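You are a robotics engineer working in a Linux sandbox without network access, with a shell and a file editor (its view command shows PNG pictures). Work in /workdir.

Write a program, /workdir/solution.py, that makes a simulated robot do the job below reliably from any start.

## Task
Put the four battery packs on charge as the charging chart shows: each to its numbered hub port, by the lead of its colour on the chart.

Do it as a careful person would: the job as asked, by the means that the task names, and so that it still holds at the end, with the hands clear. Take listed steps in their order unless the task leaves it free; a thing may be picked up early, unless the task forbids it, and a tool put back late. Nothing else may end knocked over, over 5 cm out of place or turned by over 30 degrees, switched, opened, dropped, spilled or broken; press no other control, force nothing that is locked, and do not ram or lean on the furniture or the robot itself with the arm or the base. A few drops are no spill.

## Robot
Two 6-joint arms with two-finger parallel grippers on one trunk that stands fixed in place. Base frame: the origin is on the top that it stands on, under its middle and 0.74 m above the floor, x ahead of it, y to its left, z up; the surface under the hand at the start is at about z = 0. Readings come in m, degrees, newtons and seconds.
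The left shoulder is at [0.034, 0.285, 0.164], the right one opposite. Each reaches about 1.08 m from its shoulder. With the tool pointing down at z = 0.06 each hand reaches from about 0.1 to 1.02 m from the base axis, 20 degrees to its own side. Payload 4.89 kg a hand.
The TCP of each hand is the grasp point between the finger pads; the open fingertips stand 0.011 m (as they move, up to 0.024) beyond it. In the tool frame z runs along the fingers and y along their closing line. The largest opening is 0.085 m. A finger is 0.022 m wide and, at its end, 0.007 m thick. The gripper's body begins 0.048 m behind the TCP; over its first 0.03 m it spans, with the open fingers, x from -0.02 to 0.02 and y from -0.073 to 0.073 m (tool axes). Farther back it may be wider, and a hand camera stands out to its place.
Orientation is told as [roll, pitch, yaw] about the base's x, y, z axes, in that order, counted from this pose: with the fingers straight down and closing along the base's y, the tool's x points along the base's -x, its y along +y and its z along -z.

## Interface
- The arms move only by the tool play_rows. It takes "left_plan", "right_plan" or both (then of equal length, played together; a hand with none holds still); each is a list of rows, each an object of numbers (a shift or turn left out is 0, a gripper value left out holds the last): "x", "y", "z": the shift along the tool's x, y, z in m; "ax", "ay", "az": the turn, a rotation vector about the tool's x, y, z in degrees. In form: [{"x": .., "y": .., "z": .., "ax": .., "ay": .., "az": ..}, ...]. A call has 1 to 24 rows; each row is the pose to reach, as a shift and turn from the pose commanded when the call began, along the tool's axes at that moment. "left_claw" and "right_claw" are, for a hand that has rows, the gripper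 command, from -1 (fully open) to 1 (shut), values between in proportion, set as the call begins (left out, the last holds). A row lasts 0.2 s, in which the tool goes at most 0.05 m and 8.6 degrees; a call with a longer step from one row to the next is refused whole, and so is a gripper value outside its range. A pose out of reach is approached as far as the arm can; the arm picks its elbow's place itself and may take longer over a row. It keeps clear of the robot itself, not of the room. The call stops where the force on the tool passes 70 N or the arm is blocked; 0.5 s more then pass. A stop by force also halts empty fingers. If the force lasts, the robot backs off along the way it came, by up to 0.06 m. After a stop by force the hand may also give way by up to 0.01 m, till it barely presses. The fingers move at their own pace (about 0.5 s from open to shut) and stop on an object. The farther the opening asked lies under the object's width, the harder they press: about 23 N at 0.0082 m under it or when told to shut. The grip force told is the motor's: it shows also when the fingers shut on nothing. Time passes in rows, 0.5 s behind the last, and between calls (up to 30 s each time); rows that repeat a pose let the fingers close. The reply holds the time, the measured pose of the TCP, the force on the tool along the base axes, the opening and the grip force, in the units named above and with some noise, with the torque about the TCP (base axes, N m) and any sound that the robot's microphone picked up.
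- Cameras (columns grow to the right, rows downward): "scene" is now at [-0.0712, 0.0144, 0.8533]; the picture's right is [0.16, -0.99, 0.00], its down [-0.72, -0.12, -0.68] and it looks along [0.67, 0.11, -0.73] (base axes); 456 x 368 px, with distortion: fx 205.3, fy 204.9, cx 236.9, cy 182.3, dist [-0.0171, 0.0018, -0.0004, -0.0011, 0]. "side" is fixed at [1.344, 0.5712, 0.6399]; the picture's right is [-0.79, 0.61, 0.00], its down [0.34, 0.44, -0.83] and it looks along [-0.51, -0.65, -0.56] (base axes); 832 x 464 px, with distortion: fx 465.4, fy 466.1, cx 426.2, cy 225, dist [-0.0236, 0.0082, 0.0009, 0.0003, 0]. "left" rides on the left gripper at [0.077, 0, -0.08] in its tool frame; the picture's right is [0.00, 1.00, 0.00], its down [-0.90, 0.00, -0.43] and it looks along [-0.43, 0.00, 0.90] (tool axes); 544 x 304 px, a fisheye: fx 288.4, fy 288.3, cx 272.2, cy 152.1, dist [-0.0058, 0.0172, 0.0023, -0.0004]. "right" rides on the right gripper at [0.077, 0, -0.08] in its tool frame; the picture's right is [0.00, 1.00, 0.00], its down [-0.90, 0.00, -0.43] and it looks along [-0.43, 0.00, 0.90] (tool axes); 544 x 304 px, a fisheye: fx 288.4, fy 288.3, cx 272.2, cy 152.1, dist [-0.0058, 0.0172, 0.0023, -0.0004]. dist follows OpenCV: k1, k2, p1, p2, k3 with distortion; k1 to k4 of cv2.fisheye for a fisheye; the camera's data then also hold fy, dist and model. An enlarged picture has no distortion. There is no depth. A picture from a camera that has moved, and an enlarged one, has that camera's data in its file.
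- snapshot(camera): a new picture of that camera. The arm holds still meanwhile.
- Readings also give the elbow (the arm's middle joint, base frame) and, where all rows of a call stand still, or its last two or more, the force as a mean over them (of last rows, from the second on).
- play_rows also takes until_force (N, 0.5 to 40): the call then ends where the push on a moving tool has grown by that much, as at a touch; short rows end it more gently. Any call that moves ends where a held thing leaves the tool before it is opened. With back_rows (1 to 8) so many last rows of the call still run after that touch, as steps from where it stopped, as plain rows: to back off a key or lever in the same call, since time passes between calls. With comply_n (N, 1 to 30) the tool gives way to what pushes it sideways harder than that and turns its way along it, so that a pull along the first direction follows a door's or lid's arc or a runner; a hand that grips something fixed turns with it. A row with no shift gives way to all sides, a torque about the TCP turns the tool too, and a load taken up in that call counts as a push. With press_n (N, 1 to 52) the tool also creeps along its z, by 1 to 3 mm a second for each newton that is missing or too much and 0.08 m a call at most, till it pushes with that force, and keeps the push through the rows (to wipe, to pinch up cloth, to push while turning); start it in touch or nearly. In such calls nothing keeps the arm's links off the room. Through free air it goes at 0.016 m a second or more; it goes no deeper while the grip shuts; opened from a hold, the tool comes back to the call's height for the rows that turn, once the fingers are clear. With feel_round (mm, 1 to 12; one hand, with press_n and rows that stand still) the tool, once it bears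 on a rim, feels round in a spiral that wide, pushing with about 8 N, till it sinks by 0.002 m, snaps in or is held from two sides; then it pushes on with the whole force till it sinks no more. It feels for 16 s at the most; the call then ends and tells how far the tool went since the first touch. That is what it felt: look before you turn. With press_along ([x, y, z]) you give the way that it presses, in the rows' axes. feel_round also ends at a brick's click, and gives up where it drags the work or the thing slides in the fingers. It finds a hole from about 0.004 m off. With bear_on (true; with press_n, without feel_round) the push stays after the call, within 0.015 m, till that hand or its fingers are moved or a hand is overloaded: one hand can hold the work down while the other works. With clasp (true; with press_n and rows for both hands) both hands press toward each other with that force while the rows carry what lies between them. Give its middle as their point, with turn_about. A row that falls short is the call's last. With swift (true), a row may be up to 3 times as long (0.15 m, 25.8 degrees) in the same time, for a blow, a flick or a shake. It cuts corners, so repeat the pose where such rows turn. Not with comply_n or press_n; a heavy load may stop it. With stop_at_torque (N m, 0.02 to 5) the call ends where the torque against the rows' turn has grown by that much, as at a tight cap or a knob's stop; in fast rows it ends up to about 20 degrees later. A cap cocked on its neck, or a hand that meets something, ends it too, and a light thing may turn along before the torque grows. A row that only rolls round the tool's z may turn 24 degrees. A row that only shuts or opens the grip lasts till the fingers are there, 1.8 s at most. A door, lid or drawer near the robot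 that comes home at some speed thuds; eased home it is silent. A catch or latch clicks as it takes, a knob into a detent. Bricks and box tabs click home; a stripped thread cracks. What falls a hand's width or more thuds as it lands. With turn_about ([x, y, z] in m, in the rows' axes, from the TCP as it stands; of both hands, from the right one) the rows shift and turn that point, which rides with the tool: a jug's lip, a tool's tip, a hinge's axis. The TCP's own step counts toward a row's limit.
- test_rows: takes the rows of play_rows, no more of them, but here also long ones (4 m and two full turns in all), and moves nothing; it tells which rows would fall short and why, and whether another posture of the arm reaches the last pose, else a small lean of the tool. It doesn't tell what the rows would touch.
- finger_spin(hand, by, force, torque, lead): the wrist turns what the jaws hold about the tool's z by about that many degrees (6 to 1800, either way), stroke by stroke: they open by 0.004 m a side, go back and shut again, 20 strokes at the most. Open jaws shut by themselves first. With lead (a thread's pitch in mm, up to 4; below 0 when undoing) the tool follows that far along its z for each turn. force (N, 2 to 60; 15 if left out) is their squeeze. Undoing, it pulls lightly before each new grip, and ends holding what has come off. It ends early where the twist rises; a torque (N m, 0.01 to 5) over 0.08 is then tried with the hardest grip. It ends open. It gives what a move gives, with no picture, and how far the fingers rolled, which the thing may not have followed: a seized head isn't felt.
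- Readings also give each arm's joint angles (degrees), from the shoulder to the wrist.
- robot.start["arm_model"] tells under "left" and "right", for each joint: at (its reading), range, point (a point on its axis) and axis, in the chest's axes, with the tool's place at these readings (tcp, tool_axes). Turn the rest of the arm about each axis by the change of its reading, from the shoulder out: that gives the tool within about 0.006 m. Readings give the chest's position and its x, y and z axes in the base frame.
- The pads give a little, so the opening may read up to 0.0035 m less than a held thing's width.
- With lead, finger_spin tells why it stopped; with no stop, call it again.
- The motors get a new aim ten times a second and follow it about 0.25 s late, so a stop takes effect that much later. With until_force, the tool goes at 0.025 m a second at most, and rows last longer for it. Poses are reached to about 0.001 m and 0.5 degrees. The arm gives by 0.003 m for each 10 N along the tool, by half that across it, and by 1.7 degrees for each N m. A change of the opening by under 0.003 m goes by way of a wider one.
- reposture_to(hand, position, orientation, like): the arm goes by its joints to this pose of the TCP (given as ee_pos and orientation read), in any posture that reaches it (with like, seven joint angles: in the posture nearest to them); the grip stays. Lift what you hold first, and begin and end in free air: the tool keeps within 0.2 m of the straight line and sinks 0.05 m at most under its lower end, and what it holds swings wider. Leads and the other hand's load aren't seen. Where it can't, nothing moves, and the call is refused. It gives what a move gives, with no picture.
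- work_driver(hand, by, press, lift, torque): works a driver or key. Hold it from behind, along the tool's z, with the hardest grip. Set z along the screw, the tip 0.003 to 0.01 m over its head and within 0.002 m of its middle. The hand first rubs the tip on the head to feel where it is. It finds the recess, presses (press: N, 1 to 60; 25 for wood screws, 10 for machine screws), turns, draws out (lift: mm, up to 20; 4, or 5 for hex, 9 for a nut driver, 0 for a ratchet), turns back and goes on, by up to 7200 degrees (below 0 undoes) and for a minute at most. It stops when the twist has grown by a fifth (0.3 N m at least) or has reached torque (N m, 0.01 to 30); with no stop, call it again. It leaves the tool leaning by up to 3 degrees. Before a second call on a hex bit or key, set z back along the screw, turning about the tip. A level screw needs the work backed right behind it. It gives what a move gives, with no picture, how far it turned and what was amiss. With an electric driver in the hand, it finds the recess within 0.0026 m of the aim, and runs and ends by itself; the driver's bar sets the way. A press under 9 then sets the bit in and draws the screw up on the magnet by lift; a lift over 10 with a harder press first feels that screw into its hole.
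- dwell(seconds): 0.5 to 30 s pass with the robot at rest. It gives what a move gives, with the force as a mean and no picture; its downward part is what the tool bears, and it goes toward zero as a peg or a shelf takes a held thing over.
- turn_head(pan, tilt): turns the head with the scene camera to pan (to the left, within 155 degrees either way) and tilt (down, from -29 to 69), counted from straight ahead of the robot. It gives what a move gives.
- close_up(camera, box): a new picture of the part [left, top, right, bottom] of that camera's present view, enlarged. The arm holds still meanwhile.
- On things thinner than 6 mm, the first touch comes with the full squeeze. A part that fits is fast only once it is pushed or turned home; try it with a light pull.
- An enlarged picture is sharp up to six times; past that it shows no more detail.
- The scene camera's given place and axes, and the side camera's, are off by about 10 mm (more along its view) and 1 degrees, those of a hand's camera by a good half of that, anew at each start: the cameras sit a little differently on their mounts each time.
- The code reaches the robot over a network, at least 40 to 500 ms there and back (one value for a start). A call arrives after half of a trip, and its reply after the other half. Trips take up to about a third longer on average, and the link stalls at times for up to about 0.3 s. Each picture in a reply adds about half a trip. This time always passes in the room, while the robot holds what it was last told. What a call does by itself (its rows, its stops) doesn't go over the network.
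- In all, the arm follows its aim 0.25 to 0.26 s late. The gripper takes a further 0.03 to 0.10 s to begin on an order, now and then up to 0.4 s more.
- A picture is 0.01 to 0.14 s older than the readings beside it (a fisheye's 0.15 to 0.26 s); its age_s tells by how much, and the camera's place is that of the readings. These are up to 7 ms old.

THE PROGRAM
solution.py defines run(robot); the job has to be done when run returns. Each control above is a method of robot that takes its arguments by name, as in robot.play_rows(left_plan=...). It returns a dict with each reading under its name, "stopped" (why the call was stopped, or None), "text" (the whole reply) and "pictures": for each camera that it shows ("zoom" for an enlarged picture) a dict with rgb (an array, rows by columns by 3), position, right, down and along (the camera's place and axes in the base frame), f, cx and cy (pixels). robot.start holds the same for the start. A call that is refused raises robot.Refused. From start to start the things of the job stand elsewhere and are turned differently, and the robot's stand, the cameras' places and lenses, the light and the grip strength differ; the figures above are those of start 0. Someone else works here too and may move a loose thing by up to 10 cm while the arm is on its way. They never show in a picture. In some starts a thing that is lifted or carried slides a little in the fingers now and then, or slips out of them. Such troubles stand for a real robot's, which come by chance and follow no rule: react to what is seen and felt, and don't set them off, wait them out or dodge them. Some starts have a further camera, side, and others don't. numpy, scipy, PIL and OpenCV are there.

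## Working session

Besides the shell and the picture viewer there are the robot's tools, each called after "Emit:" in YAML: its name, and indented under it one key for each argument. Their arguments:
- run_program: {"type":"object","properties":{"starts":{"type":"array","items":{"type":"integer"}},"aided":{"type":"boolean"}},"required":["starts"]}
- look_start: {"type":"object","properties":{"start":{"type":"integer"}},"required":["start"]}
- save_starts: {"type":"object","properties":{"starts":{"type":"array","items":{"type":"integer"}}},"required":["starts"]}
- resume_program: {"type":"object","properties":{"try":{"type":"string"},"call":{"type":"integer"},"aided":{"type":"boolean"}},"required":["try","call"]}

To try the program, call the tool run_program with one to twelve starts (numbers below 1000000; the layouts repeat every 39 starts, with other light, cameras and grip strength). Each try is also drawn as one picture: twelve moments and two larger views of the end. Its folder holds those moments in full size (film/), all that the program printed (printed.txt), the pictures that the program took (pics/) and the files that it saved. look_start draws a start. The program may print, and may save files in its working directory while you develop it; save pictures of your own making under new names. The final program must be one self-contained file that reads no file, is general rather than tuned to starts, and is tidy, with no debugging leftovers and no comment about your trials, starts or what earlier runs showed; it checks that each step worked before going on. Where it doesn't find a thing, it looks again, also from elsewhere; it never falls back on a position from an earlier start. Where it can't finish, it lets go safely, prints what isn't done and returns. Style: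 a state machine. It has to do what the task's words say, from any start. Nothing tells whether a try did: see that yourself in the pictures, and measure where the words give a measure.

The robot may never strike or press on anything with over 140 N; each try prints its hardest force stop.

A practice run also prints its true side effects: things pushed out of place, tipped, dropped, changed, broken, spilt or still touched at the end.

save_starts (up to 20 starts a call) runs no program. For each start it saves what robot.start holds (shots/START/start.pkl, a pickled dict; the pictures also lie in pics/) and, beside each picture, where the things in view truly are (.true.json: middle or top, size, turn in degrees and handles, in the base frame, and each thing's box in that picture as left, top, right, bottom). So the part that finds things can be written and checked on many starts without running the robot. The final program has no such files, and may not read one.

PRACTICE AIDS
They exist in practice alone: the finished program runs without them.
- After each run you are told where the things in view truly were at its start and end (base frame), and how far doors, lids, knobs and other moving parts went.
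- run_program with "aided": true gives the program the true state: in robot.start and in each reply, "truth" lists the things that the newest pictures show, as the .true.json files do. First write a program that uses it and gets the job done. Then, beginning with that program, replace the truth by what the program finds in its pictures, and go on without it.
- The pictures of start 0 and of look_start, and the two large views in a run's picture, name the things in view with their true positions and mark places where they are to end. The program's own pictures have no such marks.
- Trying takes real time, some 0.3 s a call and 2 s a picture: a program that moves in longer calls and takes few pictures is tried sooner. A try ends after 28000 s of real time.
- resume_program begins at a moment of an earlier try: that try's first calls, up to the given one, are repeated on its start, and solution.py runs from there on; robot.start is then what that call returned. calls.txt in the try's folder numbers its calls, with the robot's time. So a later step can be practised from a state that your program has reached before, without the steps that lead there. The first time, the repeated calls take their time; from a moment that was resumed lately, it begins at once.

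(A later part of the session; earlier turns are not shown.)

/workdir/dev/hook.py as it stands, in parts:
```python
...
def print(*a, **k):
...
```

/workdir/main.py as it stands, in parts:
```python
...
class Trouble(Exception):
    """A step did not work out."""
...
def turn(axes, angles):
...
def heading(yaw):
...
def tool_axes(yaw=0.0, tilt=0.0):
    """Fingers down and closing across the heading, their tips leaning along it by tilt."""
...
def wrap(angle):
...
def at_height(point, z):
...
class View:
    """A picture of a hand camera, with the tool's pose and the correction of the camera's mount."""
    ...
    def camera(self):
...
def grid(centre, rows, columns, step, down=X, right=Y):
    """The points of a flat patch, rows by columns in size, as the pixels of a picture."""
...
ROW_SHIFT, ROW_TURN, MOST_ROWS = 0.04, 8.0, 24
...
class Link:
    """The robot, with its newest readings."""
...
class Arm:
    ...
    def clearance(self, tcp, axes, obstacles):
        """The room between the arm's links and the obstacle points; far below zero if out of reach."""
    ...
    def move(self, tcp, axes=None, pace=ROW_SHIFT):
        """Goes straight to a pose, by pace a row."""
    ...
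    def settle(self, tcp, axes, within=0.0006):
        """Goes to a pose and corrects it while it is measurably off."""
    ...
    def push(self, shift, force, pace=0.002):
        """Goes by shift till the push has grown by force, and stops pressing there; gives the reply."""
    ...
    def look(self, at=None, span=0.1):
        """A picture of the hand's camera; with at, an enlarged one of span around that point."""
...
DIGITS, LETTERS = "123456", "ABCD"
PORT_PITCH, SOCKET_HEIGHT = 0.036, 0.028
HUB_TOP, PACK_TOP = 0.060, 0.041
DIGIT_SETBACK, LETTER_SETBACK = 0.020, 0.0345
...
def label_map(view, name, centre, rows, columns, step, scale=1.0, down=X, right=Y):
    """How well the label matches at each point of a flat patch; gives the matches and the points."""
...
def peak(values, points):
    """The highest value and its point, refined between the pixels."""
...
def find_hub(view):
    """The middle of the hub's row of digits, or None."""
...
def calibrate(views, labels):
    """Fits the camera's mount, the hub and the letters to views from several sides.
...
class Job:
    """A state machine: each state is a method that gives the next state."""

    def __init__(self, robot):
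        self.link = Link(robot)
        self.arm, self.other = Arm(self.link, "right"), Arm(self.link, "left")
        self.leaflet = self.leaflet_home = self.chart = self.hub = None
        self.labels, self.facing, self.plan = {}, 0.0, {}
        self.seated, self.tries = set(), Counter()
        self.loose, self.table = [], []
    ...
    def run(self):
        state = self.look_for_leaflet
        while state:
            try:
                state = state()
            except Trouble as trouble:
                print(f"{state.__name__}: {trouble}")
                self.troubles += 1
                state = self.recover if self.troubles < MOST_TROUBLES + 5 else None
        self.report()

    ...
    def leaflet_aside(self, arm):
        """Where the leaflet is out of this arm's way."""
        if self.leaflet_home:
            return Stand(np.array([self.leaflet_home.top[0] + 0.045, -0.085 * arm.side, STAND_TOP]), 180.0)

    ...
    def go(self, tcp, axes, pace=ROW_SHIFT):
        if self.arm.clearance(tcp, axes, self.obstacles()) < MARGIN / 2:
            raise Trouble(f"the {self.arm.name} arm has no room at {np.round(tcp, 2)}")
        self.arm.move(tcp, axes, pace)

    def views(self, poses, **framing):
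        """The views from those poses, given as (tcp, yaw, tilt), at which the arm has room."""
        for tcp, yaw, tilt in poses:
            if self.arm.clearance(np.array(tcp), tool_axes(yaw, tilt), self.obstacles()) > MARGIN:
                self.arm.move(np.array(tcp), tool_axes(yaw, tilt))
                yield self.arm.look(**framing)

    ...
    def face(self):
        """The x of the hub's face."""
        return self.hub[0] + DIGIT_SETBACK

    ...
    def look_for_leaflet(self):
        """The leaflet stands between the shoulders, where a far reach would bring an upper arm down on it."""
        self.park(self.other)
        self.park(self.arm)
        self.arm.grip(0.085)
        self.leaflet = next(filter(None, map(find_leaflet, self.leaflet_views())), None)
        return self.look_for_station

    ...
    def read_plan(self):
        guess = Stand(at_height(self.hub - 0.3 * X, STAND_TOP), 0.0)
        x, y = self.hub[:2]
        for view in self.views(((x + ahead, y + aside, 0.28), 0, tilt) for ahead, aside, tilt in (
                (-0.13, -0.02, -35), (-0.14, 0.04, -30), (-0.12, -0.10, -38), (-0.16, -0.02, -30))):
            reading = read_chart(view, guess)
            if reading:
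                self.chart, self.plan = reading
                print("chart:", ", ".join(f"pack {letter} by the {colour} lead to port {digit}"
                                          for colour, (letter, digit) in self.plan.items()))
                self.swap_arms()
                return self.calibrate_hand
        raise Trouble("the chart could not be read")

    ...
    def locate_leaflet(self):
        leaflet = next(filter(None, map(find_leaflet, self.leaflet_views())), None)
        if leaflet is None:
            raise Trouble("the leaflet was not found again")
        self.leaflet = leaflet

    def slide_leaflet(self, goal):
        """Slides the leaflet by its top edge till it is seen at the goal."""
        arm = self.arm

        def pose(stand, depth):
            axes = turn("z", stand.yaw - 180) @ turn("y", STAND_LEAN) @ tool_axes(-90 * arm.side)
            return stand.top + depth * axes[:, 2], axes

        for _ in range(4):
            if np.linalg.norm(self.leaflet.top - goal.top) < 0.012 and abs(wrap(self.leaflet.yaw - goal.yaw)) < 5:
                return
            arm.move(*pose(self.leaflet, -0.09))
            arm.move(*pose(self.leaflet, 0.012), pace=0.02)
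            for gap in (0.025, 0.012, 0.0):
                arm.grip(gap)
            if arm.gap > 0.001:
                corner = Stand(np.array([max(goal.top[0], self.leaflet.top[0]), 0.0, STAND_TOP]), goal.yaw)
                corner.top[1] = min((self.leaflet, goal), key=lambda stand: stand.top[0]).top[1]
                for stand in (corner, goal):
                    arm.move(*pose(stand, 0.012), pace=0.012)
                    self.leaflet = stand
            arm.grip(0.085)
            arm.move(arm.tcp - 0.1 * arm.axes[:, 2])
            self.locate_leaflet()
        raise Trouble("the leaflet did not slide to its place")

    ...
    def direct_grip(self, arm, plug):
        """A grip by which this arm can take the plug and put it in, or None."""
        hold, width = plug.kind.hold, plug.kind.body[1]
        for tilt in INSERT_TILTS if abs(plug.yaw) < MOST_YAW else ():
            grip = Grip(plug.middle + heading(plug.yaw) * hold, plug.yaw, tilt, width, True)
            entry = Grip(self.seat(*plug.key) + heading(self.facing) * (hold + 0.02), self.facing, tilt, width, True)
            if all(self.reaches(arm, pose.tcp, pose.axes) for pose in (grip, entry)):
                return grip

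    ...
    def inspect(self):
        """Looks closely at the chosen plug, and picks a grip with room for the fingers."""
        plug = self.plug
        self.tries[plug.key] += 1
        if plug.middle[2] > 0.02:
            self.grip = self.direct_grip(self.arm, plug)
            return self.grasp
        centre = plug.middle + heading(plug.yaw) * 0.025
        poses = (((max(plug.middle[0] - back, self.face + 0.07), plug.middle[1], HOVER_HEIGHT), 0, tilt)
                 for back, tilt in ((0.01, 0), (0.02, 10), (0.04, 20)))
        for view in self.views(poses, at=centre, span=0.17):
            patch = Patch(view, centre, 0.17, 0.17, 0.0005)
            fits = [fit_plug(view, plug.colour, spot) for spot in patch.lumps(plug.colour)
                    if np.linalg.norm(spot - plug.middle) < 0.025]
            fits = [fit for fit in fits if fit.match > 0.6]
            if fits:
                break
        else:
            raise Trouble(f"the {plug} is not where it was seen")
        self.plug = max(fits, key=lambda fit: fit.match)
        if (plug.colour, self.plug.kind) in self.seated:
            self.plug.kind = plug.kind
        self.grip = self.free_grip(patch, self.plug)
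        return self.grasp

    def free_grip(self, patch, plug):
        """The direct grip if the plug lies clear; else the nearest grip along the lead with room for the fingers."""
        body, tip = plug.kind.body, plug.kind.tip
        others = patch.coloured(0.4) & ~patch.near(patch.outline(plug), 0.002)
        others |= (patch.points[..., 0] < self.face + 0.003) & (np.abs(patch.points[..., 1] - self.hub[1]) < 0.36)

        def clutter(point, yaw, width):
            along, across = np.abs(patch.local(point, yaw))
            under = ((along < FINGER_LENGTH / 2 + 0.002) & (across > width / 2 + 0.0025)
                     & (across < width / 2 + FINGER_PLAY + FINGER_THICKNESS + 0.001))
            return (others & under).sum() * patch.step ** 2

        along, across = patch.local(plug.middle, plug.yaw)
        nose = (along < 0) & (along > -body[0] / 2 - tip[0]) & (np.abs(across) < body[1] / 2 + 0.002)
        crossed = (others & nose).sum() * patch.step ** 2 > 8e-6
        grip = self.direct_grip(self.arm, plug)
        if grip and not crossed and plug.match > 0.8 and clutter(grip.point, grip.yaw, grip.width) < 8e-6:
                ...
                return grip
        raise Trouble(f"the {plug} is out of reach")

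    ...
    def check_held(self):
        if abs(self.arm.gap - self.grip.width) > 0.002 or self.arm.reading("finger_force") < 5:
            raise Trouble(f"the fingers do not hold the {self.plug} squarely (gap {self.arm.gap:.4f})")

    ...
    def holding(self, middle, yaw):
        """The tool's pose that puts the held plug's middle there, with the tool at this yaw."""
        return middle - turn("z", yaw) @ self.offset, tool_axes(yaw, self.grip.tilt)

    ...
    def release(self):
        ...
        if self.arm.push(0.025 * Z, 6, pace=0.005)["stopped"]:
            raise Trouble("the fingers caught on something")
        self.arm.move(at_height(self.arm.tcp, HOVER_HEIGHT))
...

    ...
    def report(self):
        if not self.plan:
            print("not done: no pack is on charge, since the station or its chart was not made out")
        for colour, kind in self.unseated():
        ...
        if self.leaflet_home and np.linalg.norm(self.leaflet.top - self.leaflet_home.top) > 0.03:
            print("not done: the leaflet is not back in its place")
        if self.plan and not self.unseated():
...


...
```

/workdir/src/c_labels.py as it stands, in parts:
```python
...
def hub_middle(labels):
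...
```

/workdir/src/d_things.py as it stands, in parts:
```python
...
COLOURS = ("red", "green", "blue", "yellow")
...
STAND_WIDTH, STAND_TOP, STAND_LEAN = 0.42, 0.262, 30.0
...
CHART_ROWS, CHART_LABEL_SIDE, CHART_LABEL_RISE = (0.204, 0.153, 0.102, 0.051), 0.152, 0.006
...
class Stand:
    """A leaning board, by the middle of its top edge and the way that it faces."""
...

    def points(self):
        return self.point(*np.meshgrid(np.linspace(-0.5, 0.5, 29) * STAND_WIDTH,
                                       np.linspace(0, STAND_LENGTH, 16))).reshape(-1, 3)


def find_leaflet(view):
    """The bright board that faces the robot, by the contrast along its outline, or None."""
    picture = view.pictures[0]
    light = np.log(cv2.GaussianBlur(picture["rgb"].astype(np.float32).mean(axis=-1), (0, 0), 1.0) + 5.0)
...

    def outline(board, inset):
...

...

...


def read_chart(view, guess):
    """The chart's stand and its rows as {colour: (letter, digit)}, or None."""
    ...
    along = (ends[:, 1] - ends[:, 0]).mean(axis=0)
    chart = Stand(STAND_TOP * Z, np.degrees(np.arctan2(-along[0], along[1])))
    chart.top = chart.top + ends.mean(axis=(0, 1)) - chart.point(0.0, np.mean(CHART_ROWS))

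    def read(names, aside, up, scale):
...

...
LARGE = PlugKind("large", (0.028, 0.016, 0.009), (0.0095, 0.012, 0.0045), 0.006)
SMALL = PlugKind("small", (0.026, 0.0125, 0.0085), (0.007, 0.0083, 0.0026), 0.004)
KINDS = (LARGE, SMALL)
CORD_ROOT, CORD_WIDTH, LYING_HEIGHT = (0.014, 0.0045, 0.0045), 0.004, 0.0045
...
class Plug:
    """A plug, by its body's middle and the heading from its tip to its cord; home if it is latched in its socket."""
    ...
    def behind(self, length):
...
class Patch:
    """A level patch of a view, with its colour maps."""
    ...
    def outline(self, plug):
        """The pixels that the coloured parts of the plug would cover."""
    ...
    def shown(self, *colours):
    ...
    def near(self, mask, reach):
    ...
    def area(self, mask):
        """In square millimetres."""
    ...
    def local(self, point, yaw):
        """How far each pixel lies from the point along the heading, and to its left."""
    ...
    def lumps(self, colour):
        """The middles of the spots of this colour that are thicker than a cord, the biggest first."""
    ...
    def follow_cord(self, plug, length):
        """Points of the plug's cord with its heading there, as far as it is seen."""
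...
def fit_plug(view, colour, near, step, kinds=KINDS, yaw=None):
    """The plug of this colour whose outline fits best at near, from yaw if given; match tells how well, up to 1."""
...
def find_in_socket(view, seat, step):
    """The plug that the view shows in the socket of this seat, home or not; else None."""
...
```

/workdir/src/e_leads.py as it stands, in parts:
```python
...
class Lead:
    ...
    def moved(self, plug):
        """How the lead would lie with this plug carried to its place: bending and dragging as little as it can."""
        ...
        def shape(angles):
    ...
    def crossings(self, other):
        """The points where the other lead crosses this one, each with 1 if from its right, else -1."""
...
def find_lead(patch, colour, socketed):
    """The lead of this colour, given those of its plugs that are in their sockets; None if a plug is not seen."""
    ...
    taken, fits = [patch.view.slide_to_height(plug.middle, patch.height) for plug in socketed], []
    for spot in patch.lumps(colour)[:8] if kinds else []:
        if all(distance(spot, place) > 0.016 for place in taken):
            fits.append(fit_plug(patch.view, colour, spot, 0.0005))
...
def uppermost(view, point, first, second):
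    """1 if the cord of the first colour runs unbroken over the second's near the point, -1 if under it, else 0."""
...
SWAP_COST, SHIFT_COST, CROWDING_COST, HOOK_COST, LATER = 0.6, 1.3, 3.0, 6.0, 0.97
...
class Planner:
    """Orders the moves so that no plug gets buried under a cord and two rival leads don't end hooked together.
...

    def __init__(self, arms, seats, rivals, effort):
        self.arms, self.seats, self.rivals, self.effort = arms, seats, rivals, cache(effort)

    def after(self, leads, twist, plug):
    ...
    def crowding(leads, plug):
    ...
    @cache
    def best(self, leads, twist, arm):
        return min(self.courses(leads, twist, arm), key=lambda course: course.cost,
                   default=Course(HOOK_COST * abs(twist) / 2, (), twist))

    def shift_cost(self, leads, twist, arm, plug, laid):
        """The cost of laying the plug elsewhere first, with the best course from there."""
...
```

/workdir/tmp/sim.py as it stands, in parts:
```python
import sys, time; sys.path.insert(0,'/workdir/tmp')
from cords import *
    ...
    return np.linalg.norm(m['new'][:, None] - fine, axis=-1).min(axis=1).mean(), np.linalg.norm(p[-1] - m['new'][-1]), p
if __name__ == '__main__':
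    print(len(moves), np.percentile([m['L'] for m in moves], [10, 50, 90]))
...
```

```bash
cd /workdir && python - <<'EOF'
p='/workdir/src/e_leads.py'; s=open(p).read()
s=s.replace('''        self.arms, self.seats, self.rivals, self.effort = arms, seats, rivals, cache(effort)
''','''        self.seats, self.rivals = seats, rivals
        self.effort, self.after, self.best = cache(effort), cache(self.after), cache(self.best)
''').replace("def __init__(self, arms, seats, rivals, effort):","def __init__(self, seats, rivals, effort):")
s=s.replace('''    @cache
    def best(self''','''    def best(self''').replace("HOOK_COST * abs(twist) / 2","HOOK_COST * (abs(twist) // 2)")
s=s.replace('''    for spot in patch.lumps(colour)[:8] if kinds else []:
        if all(distance(spot, place) > 0.016 for place in taken):''','''    for spot in patch.lumps(colour)[:8] if kinds else []:
        if 0.02 < spot[0] - patch.points[0, 0, 0] < 0.28 and all(distance(spot, place) > 0.016 for place in taken):''')
open(p,'w').write(s)
p='/workdir/src/a_base.py'; s=open(p).read()
s=s.replace("from itertools import combinations","from itertools import combinations, islice")
open(p,'w').write(s)
EOF
cat > src/f_job.py <<'EOF'


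# ---------------------------------------------------------------- grips

PAD_REACH = 0.022         # from the TCP to the axis of a plug held by the fingertips
FINGER_WIDTH, FINGER_THICKNESS, FINGER_PLAY = 0.022, 0.007, 0.005
APPROACH = 0.028          # how far above a grip the hand arrives and leaves
INSERT_TILTS, FETCH_TILTS, MOST_YAW = (10, 5, 0), (0, 10, 20, 28), 135
CLEAR = 8.0               # square millimetres of cord under the fingers that count as none


@dataclass(frozen=True)
class Grip:
    """Where and how the fingers take a lead: raised off the table, and then drawn back by draw before the lift."""
    point: np.ndarray
    yaw: float
    tilt: float
    width: float
    raised: float = 0.001
    draw: float = 0.0

    @property
    def axes(self):
        return tool_axes(self.yaw, self.tilt)

    @property
    def touch(self):
        """The height of the TCP with the fingertips on the table."""
        return 0.0238 * np.cos(np.radians(self.tilt)) + FINGER_WIDTH / 2 * np.sin(np.radians(self.tilt))

    @property
    def tcp(self):
        tcp = self.point - PAD_REACH * self.axes[:, 2]
        return at_height(tcp, max(tcp[2], self.touch))


def holds(patch, plug, face):
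    """The ways to take hold of a lying plug, each with the clutter that the fingers meet there; the best first."""
    length, width, _ = plug.kind.body
    foreign = patch.shown(*(colour for colour in COLOURS if colour != plug.colour))
    others = foreign | patch.shown(plug.colour) & ~patch.near(patch.outline(plug), 0.002)
    others |= patch.points[..., 0] < face + 0.003
    along, across = patch.local(plug.middle, plug.yaw)
    nose = -length / 2 - plug.kind.tip[0]

    def rated(point, yaw, width, drawback):
        ahead, aside = np.abs(patch.local(point, yaw))
        zone = (ahead < FINGER_WIDTH / 2 + 0.002) & (aside < width / 2 + FINGER_PLAY + FINGER_THICKNESS + 0.001)
        between = aside < width / 2 + 0.0025
        clutter = patch.area(zone & others & ~between) + 3 * patch.area(zone & foreign & between)
        cover = others & (np.abs(across) < plug.kind.body[1] / 2 + 0.004) & (along > nose)
        cover &= along < min((point - plug.middle) @ heading(plug.yaw), length / 2)
        draw = along[cover].max() - nose + 0.006 if patch.area(cover) > CLEAR else 0.0
        raised = 0.0 if width == CORD_WIDTH else 0.001 if clutter < CLEAR else CORD_WIDTH
        return max(clutter, CLEAR) + drawback, Grip(point, yaw, 0.0, width, raised, draw)

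    found = [rated(plug.behind(back), plug.yaw, width, drawback)
             for back, drawback in ((plug.kind.hold, 0), (-0.003, 3), (0.015, 5), (-0.012, 8))]
    found += [rated(at_height(point, CORD_WIDTH / 2), yaw, CORD_WIDTH, 40 + 400 * distance(point, plug.middle))
              for point, yaw in patch.follow_cord(plug, 0.048) if distance(point, plug.middle) > 0.028]
    return sorted(found, key=lambda entry: entry[0])


def sits_well(plug, seat, slack):
    """Whether a plug in its socket is all the way in and straight; slack widens the limits."""
    return ((plug.middle - seat.middle) @ heading(seat.yaw) < 0.0015 * slack
            and abs(wrap(plug.yaw - seat.yaw)) < 5 * slack)


# ---------------------------------------------------------------- the job

MARGIN = 0.008            # between an arm and a stand
CARRY_HEIGHT, HOVER_HEIGHT = 0.05, 0.115
SEATING_FORCE = 16
AIMS = ((0, 0), (0, 0.002), (0, -0.002), (0.002, 0), (-0.002, 0))
FETCH_COST, STUCK_COST = 3.0, 8.0
MOST_TRIES, PATIENCE = 7, 8


class Job:
    """A state machine: each state is a method that gives the next state."""

    def __init__(self, robot):
        self.link = Link(robot)
        self.arm, self.other = Arm(self.link, "right"), Arm(self.link, "left")
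        self.leaflet = self.leaflet_home = self.chart = None
        self.labels, self.facing, self.plan, self.seats = {}, 0.0, {}, {}
        self.leads, self.rivals, self.twist, self.planner = {}, (), 0, None
        self.latched, self.tries = set(), Counter()
        self.plug = self.goal = self.grip = self.offset = None
        self.fallback, self.patience, self.idle_swaps = self.look_for_leaflet, PATIENCE, 0

    def run(self):
        state = self.look_for_leaflet
        while state:
            try:
                state = state()
            except Trouble as trouble:
                print(f"{state.__name__}: {trouble}")
                self.patience -= 1
                state = self.recover if self.patience > -PATIENCE else None
        self.report()

    # ------------------------------------------------------------ places and reach

    @property
    def hub(self):
        return hub_middle(self.labels)

    @property
    def face(self):
        """The x of the hub's face."""
        return self.hub[0] + DIGIT_SETBACK

    def leaflet_aside(self, arm):
        """Where the leaflet is out of this arm's way."""
        if self.leaflet:
            x = (self.leaflet_home or self.leaflet).top[0] + 0.045
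            return Stand(np.array([x, -0.085 * arm.side, STAND_TOP]), 180.0)

    def obstacles(self, leaflet):
        return np.vstack([-Z, *(stand.points for stand in (leaflet, self.chart) if stand)])

    def reaches(self, arm, grip):
        """Whether the arm has room at the grip and above it, once the leaflet is out of its way."""
        obstacles = self.obstacles(self.leaflet_aside(arm))
        return all(arm.clearance(grip.tcp + up * Z, grip.axes, obstacles) > MARGIN for up in (APPROACH, 0.0))

    def direct_grip(self, arm, plug):
        """A grip by which this arm can take the plug and put it in, or None."""
        seat = self.seats[plug.key]
        for tilt in INSERT_TILTS if abs(plug.yaw) < MOST_YAW else ():
            grip = Grip(plug.behind(plug.kind.hold), plug.yaw, tilt, plug.kind.body[1])
            entry = replace(grip, point=seat.behind(plug.kind.hold + 0.02), yaw=seat.yaw)
            if self.reaches(arm, entry) and self.reaches(arm, grip):
                return grip

    def fetching_grip(self, arm, hold):
        """The hold, turned and tilted so that this arm reaches it; or None."""
        grips = (replace(hold, yaw=yaw, tilt=tilt) for yaw in (wrap(hold.yaw), wrap(hold.yaw + 180))
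                 if abs(yaw) < MOST_YAW for tilt in FETCH_TILTS)
        return next((grip for grip in grips if self.reaches(arm, grip)), None)

    def can_fetch(self, arm, plug):
        return bool(plug.lying and self.tries[plug.key] < MOST_TRIES
                    and self.fetching_grip(arm, Grip(plug.middle, plug.yaw, 0.0, 0.0)))

    def effort(self, plug):
        """The arms that can get on with this plug, each with what it costs; under None if neither can."""
        arms = (self.arm, self.other) if self.tries[plug.key] < MOST_TRIES else ()
        return ({arm: 0.0 for arm in arms if self.direct_grip(arm, plug)}
                or {arm: FETCH_COST for arm in arms if self.can_fetch(arm, plug)} or {None: STUCK_COST})

    def has_room(self, tcp, axes, margin=MARGIN):
        return self.arm.clearance(tcp, axes, self.obstacles(self.leaflet)) > margin

    def go(self, tcp, axes, pace=ROW_SHIFT):
        if not self.has_room(tcp, axes, MARGIN / 2):
            raise Trouble(f"the {self.arm.name} arm has no room at {np.round(tcp, 2)}")
        self.arm.move(tcp, axes, pace)

    def views(self, poses, boxes=list):
        """The views from those poses, given as (tcp, yaw, tilt), at which the arm has room."""
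        for tcp, yaw, tilt in poses:
            if self.has_room(np.array(tcp), tool_axes(yaw, tilt)):
                self.arm.move(np.array(tcp), tool_axes(yaw, tilt))
                yield self.arm.look(*boxes())

    def park(self, arm):
        if arm.tcp[2] < 0.2:
            arm.move(at_height(arm.tcp, 0.2))
        if arm.tcp[0] < 0.65 and arm.tcp[2] < 0.39:
            arm.move(at_height(arm.tcp, 0.4))
        arm.move(np.array([0.56, 0.27 * arm.side, 0.4]), tool_axes())

    def swap_arms(self):
        self.park(self.arm)
        self.arm, self.other = self.other, self.arm

    # ------------------------------------------------------------ the survey

    def find_leaflet_again(self):
        x, y = self.leaflet.top[:2] if self.leaflet else (0.24, -0.03)
        views = self.views(((x + 0.015, y + aside * self.arm.side, 0.47), 0, -20) for aside in (0.02, 0.09, -0.05))
        found = next(filter(None, map(find_leaflet, views)), None)
        if self.leaflet and not found:
            raise Trouble("the leaflet was not found again")
        self.leaflet = found

    def look_for_leaflet(self):
        """The leaflet stands between the shoulders, where a far reach would bring an upper arm down on it."""
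        for arm in (self.other, self.arm):
            self.park(arm)
            arm.grip(WIDE_OPEN)
        self.find_leaflet_again()
        return self.survey

    def survey(self):
        """Finds the hub and the packs, and by their labels calibrates this hand's camera."""
        self.fallback = self.survey
        arm, side, vary = self.arm, self.arm.side, 0.004 * (PATIENCE - self.patience)
        middle = self.hub[1] if self.labels else 0.0
        self.park(arm)
        for view in self.views(((x + vary, middle + aside * side, 0.28), 0, 0)
                               for x in (0.62, 0.70) for aside in (0.1, -0.04, 0.24)):
            hub = find_hub(view)
            if hub is not None:
                break
        else:
            raise Trouble("the hub was not found")
        poses = [((hub[0] + ahead - vary, hub[1] + (aside + vary) * side, z), yaw * side, tilt)
                 for ahead, aside, z, yaw, tilt in (
                     (-0.05, 0.04, 0.16, 0, 10), (-0.01, 0.10, 0.16, 0, -15), (0.0, 0.02, 0.17, -80, 0),
                     (0.0, 0.08, 0.17, -160, 0), (-0.03, 0.22, 0.15, 0, 0), (0.0, 0.16, 0.17, 80, 0))]
        views = [view, *self.views(poses)]
        arm.move(arm.tcp + 0.05 * Z, tool_axes())
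        labels, self.facing = calibrate(views, hub)
        arm.mount = view.mount
        self.labels.update({name: place for name, place in labels.items()
                            if name not in self.labels or (place[1] - hub[1]) * side > 0})
        return self.assign_sockets if self.plan else self.read_plan

    def read_plan(self):
        guess = Stand(at_height(self.hub - 0.3 * X, STAND_TOP), 0.0)
        x, y = self.hub[:2]
        for view in self.views(((x + ahead, y + aside, 0.28), 0, tilt) for ahead, aside, tilt in (
                (-0.13, -0.02, -35), (-0.14, 0.04, -30), (-0.12, -0.10, -38), (-0.16, -0.02, -30))):
            reading = read_chart(view, guess)
            if reading:
                self.chart, self.plan = reading
                print("chart:", ", ".join(f"pack {letter} by the {colour} lead to port {digit}"
                                          for colour, (letter, digit) in self.plan.items()))
                self.swap_arms()
                return self.survey
        raise Trouble("the chart could not be read")

    def assign_sockets(self):
        """Gives each plug its seat: the large one in the hub's port, the small one in the pack."""
        self.swap_arms()
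        if any(letter not in self.labels for letter, _ in self.plan.values()):
            raise Trouble("not all packs of the chart were found")
        for colour, (letter, digit) in self.plan.items():
            for kind, label, setback in ((LARGE, digit, DIGIT_SETBACK), (SMALL, letter, LETTER_SETBACK)):
                middle = self.labels[label] + heading(self.facing) * (setback + kind.body[0] / 2 + 0.0005)
                self.seats[colour, kind] = Plug(colour, kind, at_height(middle, SOCKET_HEIGHT), self.facing, home=True)
        spans = {colour: sorted(self.seats[colour, kind].middle[1] for kind in KINDS) for colour in self.plan}
        gaps = {(a, b): max(spans[a][0] - spans[b][1], spans[b][0] - spans[a][1]) for a, b in combinations(spans, 2)}
        self.rivals = max(gaps, key=gaps.get) if max(gaps.values()) > 0 else ()
        self.patience = PATIENCE
        return self.make_room

    # ------------------------------------------------------------ the leaflet

    def slide_leaflet(self, goal):
        """Slides the leaflet by its top edge till it is seen at the goal."""
        arm = self.arm

        def pose(stand, depth):
            axes = turn("z", stand.yaw - 180) @ turn("y", STAND_LEAN) @ tool_axes(-90 * arm.side)
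            return stand.top + depth * axes[:, 2], axes

        for _ in range(4):
            if distance(self.leaflet.top, goal.top) < 0.012 and abs(wrap(self.leaflet.yaw - goal.yaw)) < 5:
                return
            arm.move(*pose(self.leaflet, -0.09))
            arm.move(*pose(self.leaflet, -0.04))
            if not arm.push(0.052 * arm.axes[:, 2], 4, pace=0.005)["stopped"]:
                for gap in (0.025, 0.012, 0.0):
                    arm.grip(gap)
            if 0.001 < arm.gap < 0.01:
                self.leaflet_home = self.leaflet_home or self.leaflet
                rear, front = sorted((self.leaflet, goal), key=lambda stand: stand.top[0])
                for stand in (Stand(np.array([front.top[0], rear.top[1], STAND_TOP]), goal.yaw), goal):
                    arm.move(*pose(stand, 0.012), pace=0.012)
                    self.leaflet = stand
            arm.grip(WIDE_OPEN)
            arm.move(arm.tcp - 0.1 * arm.axes[:, 2])
            self.find_leaflet_again()
        raise Trouble("the leaflet did not slide to its place")

    def make_room(self):
        self.fallback = self.make_room
        if self.leaflet:
            self.park(self.arm)
            self.arm.grip(WIDE_OPEN)
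            self.find_leaflet_again()
            self.slide_leaflet(self.leaflet_aside(self.arm))
            self.park(self.arm)
        return self.overview

    # ------------------------------------------------------------ choosing the next move

    def socketed(self, view, colour):
        """The plugs of this colour that the view shows in their sockets."""
        plugs = []
        for seat in (self.seats[colour, kind] for kind in KINDS):
            plug = find_in_socket(view, seat, 0.0005) if self.tries[seat.key] else None
            if plug:
                home = seat.key in self.latched and (sits_well(plug, seat, 1.8) or self.tries[seat.key] > 3)
                plugs.append(seat if home else plug)
        return plugs

    def overview(self):
        """Looks over the table: what is home, and how the leads lie. One beyond the view is taken as last seen."""
        self.fallback = self.overview
        arm, wanted = self.arm, set(self.plan)
        arm.grip(WIDE_OPEN)
        poses = (((self.face + 0.08, self.hub[1] + aside * arm.side, z), yaw * arm.side, tilt)
                 for aside, z, yaw, tilt in ((0.12, 0.26, 0, 5), (0.20, 0.26, 0, 5), (0.12, 0.26, -55, 15),
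                                             (0.28, 0.22, 0, 5), (0.04, 0.22, 0, 5)))
        for view in self.views(poses, arm.halves):
            patch = Patch(view, np.array([self.face + 0.19, self.hub[1], LYING_HEIGHT]), 0.38, 1.1, 0.001)
            for colour in sorted(wanted):
                known = self.leads.get(colour)
                beyond = known and np.abs(known.line[:, 1] - view.tcp[1]).max() > 0.46
                lead = known if beyond else find_lead(patch, colour, self.socketed(view, colour))
                if lead:
                    self.leads[colour] = lead
                    self.latched -= {plug.key for plug in lead.plugs if plug.lying}
                    wanted.remove(colour)
            if not wanted:
                break
        return self.check_crossings

    def check_crossings(self):
        """Sees which of the two rival leads is on top wherever they cross."""
        rivals = [self.leads[colour] for colour in self.rivals if colour in self.leads]
        self.twist = 0
        if len(rivals) == 2 and any(plug.lying for lead in rivals for plug in lead.plugs):
            for point, sign in rivals[0].crossings(rivals[1]):
                poses = (((self.face + 0.08, point[1] + aside * self.arm.side, 0.2), 0, 10)
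                         for aside in (0.0, 0.05, 0.14, 0.2))
                views = islice(self.views(poses, lambda: [self.arm.box(point, 0.08)]), 2)
                self.twist += sign * next(filter(None, (uppermost(view, point, *self.rivals) for view in views)), 0)
        return self.choose

    def lay_places(self, plug, yaw):
        """The plug as it could be laid nearby, clear of the other leads, each with the cost of the whole job then."""
        leads = tuple(self.leads.values())
        others = [lead for lead in leads if lead.colour != plug.colour]
        y = plug.middle[1] + np.clip(self.seats[plug.key].middle[1] - plug.middle[1], -0.03, 0.03)
        places = grid(np.array([self.face + 0.095, y, LYING_HEIGHT]), 0.12, 0.27, 0.03)[::1, ::1].reshape(-1, 3)
        laid = sorted((replace(plug, middle=place, yaw=yaw) for place in places),
                      key=lambda laid: Planner.crowding(others, laid) + distance(laid.middle, plug.middle))
        laid = (laid for laid in laid if self.can_fetch(self.arm, laid))
        return sorted(((self.planner.shift_cost(leads, self.twist, self.arm, plug, laid)
                        + Planner.crowding(others, laid), laid) for laid in islice(laid, 20)),
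                      key=lambda entry: entry[0])

    def choose(self):
        """Picks the plug to put in next, or one to lay elsewhere first, or leaves the turn to the other arm."""
        leads = tuple(self.leads.values())
        self.planner = Planner(self.seats, self.rivals, self.effort)
        courses = [course for course in self.planner.courses(leads, self.twist, self.arm) if course.steps[0].arm]
        if self.idle_swaps:
            courses = [course for course in courses if course.steps[0].arm is self.arm] or courses
        if courses:
            course = min(courses, key=lambda course: course.cost)
            cost, step = course.cost, course.steps[0]
            self.plug, self.goal = step.plug if step.arm is self.arm else None, self.seats[step.plug.key]
            hard = {step.plug.key for step in course.steps if step.cost > SHIFT_COST}
            hard |= {(colour, kind) for colour in self.rivals for kind in KINDS if abs(course.twist) > 1}
            for plug in (plug for lead in leads for plug in lead.plugs if plug.key in hard):
                for shifted, laid in self.lay_places(plug, self.facing)[:1] if self.can_fetch(self.arm, plug) else ():
                    if shifted + 0.5 * self.tries[plug.key] < cost:
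                        cost, self.plug, self.goal = shifted, plug, laid
            if self.plug:
                self.idle_swaps = 0
                self.tries[self.plug.key] += 1
                return self.inspect if self.plug.lying else self.inspect_socket
        self.idle_swaps += 1
        if self.idle_swaps > 3 or not courses and (len(self.latched) == len(self.seats) or self.idle_swaps > 1):
            return self.tidy_up
        self.fallback = self.make_room
        self.swap_arms()
        return self.make_room

    def close_views(self, plug):
        poses = (((max(plug.middle[0] - back, self.face + 0.07), plug.middle[1], z), 0, tilt) for back, z, tilt in (
            (0.01, HOVER_HEIGHT, 0), (0.03, HOVER_HEIGHT, 10), (0.06, 0.1, 20), (0.09, 0.1, 25)))
        return islice(self.views(poses, lambda: [self.arm.box(plug.behind(0.02), 0.17)]), 2)

    def inspect(self):
        """Looks closely at the chosen plug, and picks a grip with room for the fingers."""
        seen = self.plug
        for view in self.close_views(seen):
            patch = Patch(view, seen.behind(0.02), 0.17, 0.17, 0.0005)
            fits = [fit_plug(view, seen.colour, spot, 0.00025) for spot in patch.lumps(seen.colour)
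                    if distance(spot, seen.middle) < 0.025]
            plug = max(fits, key=lambda fit: fit.match, default=None)
            if plug and plug.match > 0.6:
                break
        else:
            raise Trouble(f"the {seen} is not where it was seen")
        if plug.kind is not seen.kind and (plug.match < 0.85 or plug.key in self.latched):
            plug = fit_plug(view, seen.colour, plug.middle, 0.00025, (seen.kind,))
        self.plug, choices = plug, holds(patch, plug, self.face)
        direct = self.goal.home and plug.match > 0.75 and choices[0][0] == CLEAR and self.direct_grip(self.arm, plug)
        if direct:
            self.grip, self.goal = replace(direct, draw=choices[0][1].draw), self.seats[plug.key]
            return self.grasp
        grips = list(filter(None, (self.fetching_grip(self.arm, hold) for _, hold in choices)))
        if not grips:
            raise Trouble(f"the {plug} is out of reach")
        self.grip, self.goal = grips[(PATIENCE - self.patience) % len(grips)], None
        return self.grasp

    def inspect_socket(self):
        """Looks closely at a plug that seems askew or half out; if so, it is to be pulled and put in anew."""
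        seat = self.goal
        self.plug = next(filter(None, (find_in_socket(view, seat, 0.00025) for view in self.close_views(seat))), None)
        if self.plug is None:
            raise Trouble(f"the {seat} is not in its socket")
        if seat.key in self.latched and sits_well(self.plug, seat, 1.0):
            self.tries[seat.key] += 1
            return self.overview
        self.grip = self.direct_grip(self.arm, self.plug)
        if self.grip is None:
            raise Trouble(f"the {seat} is out of reach")
        return self.grasp

    # ------------------------------------------------------------ moving a plug

    def check_held(self):
        if abs(self.arm.gap - self.grip.width) > 0.002 or self.arm.reading("finger_force") < 5:
            raise Trouble(f"the fingers do not hold the {self.plug} (gap {1000 * self.arm.gap:.1f} mm)")

    def holding(self, middle, yaw):
        """The tool's pose that puts the held plug's middle there, with the tool at this yaw."""
        return middle - turn("z", yaw) @ self.offset, tool_axes(yaw, self.grip.tilt)

    def grasp(self):
        arm, grip, plug = self.arm, self.grip, self.plug
        arm.grip(grip.width + 2 * FINGER_PLAY)
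        self.go(grip.tcp + APPROACH * Z, grip.axes, pace=0.025)
        arm.settle(grip.tcp + 0.015 * Z, grip.axes, 0.001)
        arm.push(-(0.02 if plug.lying else 0.015) * Z, 3)
        if arm.tcp[2] > grip.tcp[2] + 0.006:
            raise Trouble(f"the fingers came down on something at the {plug}")
        if plug.lying and grip.raised:
            arm.move(at_height(arm.tcp, max(arm.tcp[2] + 0.001, grip.touch + grip.raised)))
        arm.grip(0.0)
        self.check_held()
        self.offset = (plug.middle - arm.tcp) @ turn("z", grip.yaw)
        if grip.width > CORD_WIDTH:
            self.offset[1] = 0.0
        return self.lift if plug.lying else self.pull_out

    def pull_out(self):
        self.latched.discard(self.plug.key)
        self.arm.move(self.arm.tcp + heading(self.facing) * (self.plug.kind.tip[0] + 0.015), pace=0.004)
        self.check_held()
        return self.insert

    def lift(self):
        """Draws the plug out from under any cord, and raises it clear of the plugs that are home."""
        arm, drawn = self.arm, self.arm.tcp + heading(self.plug.yaw) * self.grip.draw + 0.001 * Z
        if self.grip.draw and drawn[0] > self.face + 0.03 and self.has_room(drawn + APPROACH * Z, arm.axes):
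            arm.move(drawn, pace=0.008)
        arm.move(arm.tcp + 0.02 * Z, pace=0.012)
        x = max(arm.tcp[0] - 0.04, self.face + 0.045)
        arm.move(np.array([x, arm.tcp[1], CARRY_HEIGHT - self.offset[2]]), pace=0.015)
        self.check_held()
        return self.carry if self.goal else self.shift

    def carry(self):
        before = self.goal.behind(self.plug.kind.tip[0] + 0.012)
        self.go(*self.holding(at_height(before, CARRY_HEIGHT), self.facing), pace=0.02)
        self.check_held()
        return self.insert

    def insert(self):
        """Pushes the plug home till it snaps in; if it won't, it is laid down to be taken anew."""
        arm, seat, out = self.arm, self.goal, heading(self.facing)
        gap = seat.kind.tip[0] + 0.005
        for aside, up in AIMS:
            arm.settle(*self.holding(seat.behind(gap) + aside * Y + up * Z, self.facing))
            if "snap" in arm.push(-out * (gap + 0.006), SEATING_FORCE)["text"]:
                self.latched.add(seat.key)
                self.patience = PATIENCE
                return self.release
            arm.move(arm.tcp + out * gap, pace=0.005)
            self.check_held()
        print(f"the {seat} did not go in")
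        self.plug = replace(seat, middle=at_height(seat.behind(0.03), LYING_HEIGHT), home=False)
        self.grip = replace(self.grip, yaw=self.facing)
        arm.move(arm.tcp + 0.015 * out + 0.02 * Z, pace=0.015)
        return self.shift

    def shift(self):
        """Carries the plug to the place on the table from which the job goes on best, its tip toward the sockets."""
        turning = np.clip(self.grip.yaw + self.facing - self.plug.yaw, -100, 100) - self.grip.yaw
        for _, laid in self.lay_places(self.plug, wrap(self.plug.yaw + turning)):
            tcp, axes = self.holding(at_height(laid.middle, 0.04), self.grip.yaw + turning)
            if self.has_room(tcp, axes):
                self.arm.move(tcp, axes, pace=0.02)
                self.goal = laid
                return self.lay_down
        raise Trouble(f"there is no place to lay the {self.plug}")

    def lay_down(self):
        self.arm.push((self.grip.touch - 0.004 - self.arm.tcp[2]) * Z, 3, pace=0.003)
        return self.release

    def release(self):
        self.leads[self.goal.colour] = self.leads[self.goal.colour].moved(self.goal)
        self.withdraw()
        return self.overview

    def withdraw(self):
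        arm, self.offset = self.arm, None
        arm.grip(arm.gap + 0.008)
        if arm.push(0.025 * Z, 6, pace=0.005)["stopped"]:
            raise Trouble("the fingers caught on something")
        arm.move(np.array([min(arm.tcp[0], self.face + 0.08), arm.tcp[1], max(arm.tcp[2], HOVER_HEIGHT)]))

    # ------------------------------------------------------------ trouble, and the end

    def recover(self):
        """Lays down what is held, gets clear, and takes the job up again while there is hope."""
        arm, holding, self.offset = self.arm, self.offset is not None, None
        if holding and arm.gap > 0.002:
            arm.push(max(self.face + 0.06 - arm.tcp[0], 0.001) * X, 20)
            self.lay_down()
        if arm.tcp[2] < HOVER_HEIGHT - 0.005:
            self.withdraw()
        elif self.leaflet and distance(arm.tcp, self.leaflet.top) < 0.1:
            arm.grip(WIDE_OPEN)
            arm.move(arm.tcp - 0.1 * arm.axes[:, 2])
        return self.fallback if self.patience > 0 else self.tidy_up

    def tidy_up(self):
        self.fallback = self.tidy_up
        self.park(self.arm)
        self.arm.grip(WIDE_OPEN)
        if self.leaflet_home:
            self.find_leaflet_again()
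            self.slide_leaflet(self.leaflet_home)
            self.park(self.arm)

    def report(self):
        undone = [f"the {kind.name} {colour} plug is not in {socket}" for colour, (letter, digit) in self.plan.items()
                  for kind, socket in ((LARGE, f"port {digit}"), (SMALL, f"pack {letter}"))
                  if (colour, kind) not in self.latched]
        if not self.plan:
            undone.append("no pack is on charge, since the station or its chart was not made out")
        if self.leaflet_home and distance(self.leaflet.top, self.leaflet_home.top) > 0.03:
            undone.append("the leaflet is not back in its place")
        print("\n".join(f"not done: {what}" for what in undone) or "all packs are on charge as the chart shows")


def run(robot):
    Job(robot).run()
EOF
python - <<'EOF'
p='/workdir/src/d_things.py'; s=open(p).read()
s=s.replace('''    def points(self):
        return self.point(''','''    @cached_property
    def points(self):
        return self.point(''')
s=s.replace('''    chart = Stand(STAND_TOP * Z, np.degrees(np.arctan2(-along[0], along[1])))
    chart.top = chart.top + ends.mean(axis=(0, 1)) - chart.point(0.0, np.mean(CHART_ROWS))
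''','''    chart = Stand(np.zeros(3), np.degrees(np.arctan2(-along[0], along[1])))
    chart = Stand(ends.mean(axis=(0, 1)) - chart.point(0.0, np.mean(CHART_ROWS)), chart.yaw)
''')
open(p,'w').write(s)
p='/workdir/src/a_base.py'; s=open(p).read()
s=s.replace("from functools import cache","from functools import cache, cached_property")
open(p,'w').write(s)
p='/workdir/src/f_job.py'; s=open(p).read()
s=s.replace("[::1, ::1]","")
open(p,'w').write(s)
EOF
cat > dev/views.py <<'EOF'
import pickle, sys, cv2, numpy as np
sys.path.insert(0, '/workdir')
import main as M
def load(run):
    V = pickle.load(open('/workdir/runs/%s/views.pkl' % run, 'rb'))
    out = {}
    for k, v in V.items():
        w = M.View(v['pictures'] if 'pictures' in v else [v['picture']], v['tcp'], v['axes'], v['mount']); w.truth = v['truth']; w.extra = v.get('extra', {}); out[k] = w
    return out
def true_plugs(v):
    out = {}
    for n, t in v.truth.items():
        if n.endswith('plug'):
            z, col, _ = n.split(); k = M.LARGE if z == 'large' else M.SMALL
            out[col, k] = M.Plug(col, k, np.array(t['centre']) + M.heading(t['yaw'] - 90) * (k.tip[0] - 0.008) / 2, M.wrap(t['yaw'] - 90))
    return out
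def mont(imgs, cols, name='/workdir/tmp/a.png', labels=None):
    imgs = [np.ascontiguousarray(np.clip(i, 0, 255).astype(np.uint8)) for i in imgs]
    h = max(i.shape[0] for i in imgs); w = max(i.shape[1] for i in imgs)
    rows = -(-len(imgs) // cols); out = np.zeros((rows * h, cols * w, 3), np.uint8)
    for n, i in enumerate(imgs):
        if i.ndim == 2: i = np.dstack([i] * 3)
        i = i.copy()
        if labels: cv2.putText(i, str(labels[n]), (3, 13), 0, 0.45, (255, 255, 0), 1)
        out[n // cols * h:n // cols * h + i.shape[0], n % cols * w:n % cols * w + i.shape[1]] = i
    cv2.imwrite(name, out[..., ::-1])
if __name__ == '__main__':
    V = load(sys.argv[1]); cols = int(sys.argv[2]); scale = float(sys.argv[3])
    keys = [k for k in V if any(p in k for p in sys.argv[4:])]
    mont([cv2.resize(V[k].pictures[0]['rgb'], None, fx=scale, fy=scale, interpolation=cv2.INTER_AREA) for k in keys], cols, labels=keys)
    print(keys)
EOF
cat src/*.py > main.py
cat > tmp/t_survey.py <<'EOF'
import sys, time; sys.path.insert(0,'/workdir/dev')
from views import *
from main import *
np.set_printoptions(precision=4, suppress=True)
for s in (22, 38, 4, 8, 32, 24):
    V = load('012_start%d' % s)
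    first = [k for k in V if 'look_for_station' in k]
    t = time.time()
    for k in first[:2]:
        hub = find_hub(V[k]); print(s, k, V[k].tcp, hub, V[k].mount[2], '%.1fs' % (time.time() - t))
    cal = [k for k in V if 'calibrate_hand' in k]
    if cal:
        v0 = V[first[0]]; hub = find_hub(v0); t = time.time()
        cal = [k for k in cal if int(k[:3]) < int(cal[0][:3]) + 18][:6]
        labels, facing = calibrate([v0] + [V[k] for k in cal], hub)
        print('   ', len(cal), v0.mount, facing, {k: labels[k][:2] for k in labels if k in 'ABCD1'}, '%.1fs' % (time.time() - t))
EOF
python tmp/t_survey.py
```

```text
22 013_look_for_station [ 0.6129 -0.1217  0.2793] [ 0.7112 -0.0484  0.06  ] 0.018 3.8s
    6 [ 0.0008 -0.0003  0.0148  0.0023 -0.0091 -0.0019] 0.044890045187141014 {'1': array([ 0.71, -0.14])} 5.7s
38 013_look_for_station [ 0.6203 -0.1207  0.278 ] [ 0.715 -0.045  0.06 ] 0.018 4.1s
38 016_look_for_station [0.6189 0.0389 0.2802] [ 0.715  -0.0485  0.06  ] 0.018 8.5s
4 013_look_for_station [ 0.6204 -0.1206  0.2795] [ 0.7118 -0.0461  0.06  ] -0.006 4.1s
    6 [-0.005   0.0002 -0.0077  0.0055  0.0022 -0.0008] 0.07192335090191702 {'1': array([ 0.71, -0.14])} 4.1s
8 013_look_for_station [ 0.621  -0.1181  0.2778] [ 0.7076 -0.1014  0.06  ] 0.005999999999999998 3.3s
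    5 [0.0006 0.0024 0.0053 0.0014 0.0015 0.0035] 0.015076553098642514 {'1': array([ 0.71, -0.19])} 3.7s
32 013_look_for_station [ 0.6194 -0.122   0.2792] [ 0.7016 -0.099   0.06  ] 0.0 4.2s
    5 [-0.0023  0.0064  0.0033 -0.0031  0.0032  0.0021] -0.06445114224632066 {'1': array([ 0.71, -0.19])} 4.0s
24 013_look_for_station [ 0.6205 -0.1188  0.2807] [ 0.7065 -0.0559  0.06  ] -0.006 3.1s
    6 [ 0.0064 -0.0012 -0.0058 -0.0122 -0.002  -0.0008] 0.03038179932605215 {'1': array([ 0.71, -0.14])} 4.7s
```

```bash
cd /workdir && cat > tmp/t2.py <<'EOF'
import sys, time; sys.path.insert(0,'/workdir/dev')
from views import *
from main import *
np.set_printoptions(precision=4, suppress=True)
V = load('012_start4')
for k in list(V)[1:8]:
    v = V[k]
    print(k, [(n, round(float(m), 2), p[:2]) for n in LETTERS for m, p in [peak(*label_map(v, n, np.array([.71, -.05, PACK_TOP]), .12, 1.0, .001))]])
EOF
python tmp/t2.py
```

```text
013_look_for_station [('A', 0.97, array([ 0.6971, -0.3517])), ('B', 0.97, array([ 0.6972, -0.2434])), ('C', 0.97, array([0.6973, 0.1487])), ('D', 0.96, array([0.6972, 0.2558]))]
016_calibrate_hand [('A', 0.97, array([ 0.6969, -0.3483])), ('B', 0.95, array([ 0.697 , -0.2409])), ('C', 0.95, array([0.6969, 0.1469])), ('D', 0.77, array([ 0.697 , -0.2409]))]
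019_calibrate_hand [('A', 0.97, array([ 0.6962, -0.3493])), ('B', 0.93, array([ 0.696 , -0.2424])), ('C', 0.65, array([ 0.6961, -0.2427])), ('D', 0.75, array([ 0.696 , -0.2424]))]
022_calibrate_hand [('A', 1.0, array([0.7325, 0.1961])), ('B', 1.0, array([0.7332, 0.1855])), ('C', 1.0, array([0.6975, 0.1955])), ('D', 1.0, array([0.7346, 0.1865]))]
025_calibrate_hand [('A', 1.0, array([0.6787, 0.4245])), ('B', 1.0, array([0.6785, 0.424 ])), ('C', 1.0, array([0.7175, 0.4135])), ('D', 1.0, array([0.6785, 0.4235]))]
028_calibrate_hand [('A', 0.96, array([ 0.6967, -0.3529])), ('B', 0.94, array([ 0.6967, -0.2463])), ('C', 0.65, array([ 0.6968, -0.2466])), ('D', 0.76, array([ 0.6967, -0.2463]))]
031_calibrate_hand [('A', 0.97, array([ 0.7001, -0.3572])), ('B', 0.96, array([ 0.7003, -0.2497])), ('C', 0.67, array([ 0.7005, -0.2501])), ('D', 0.77, array([ 0.7003, -0.2497]))]
```

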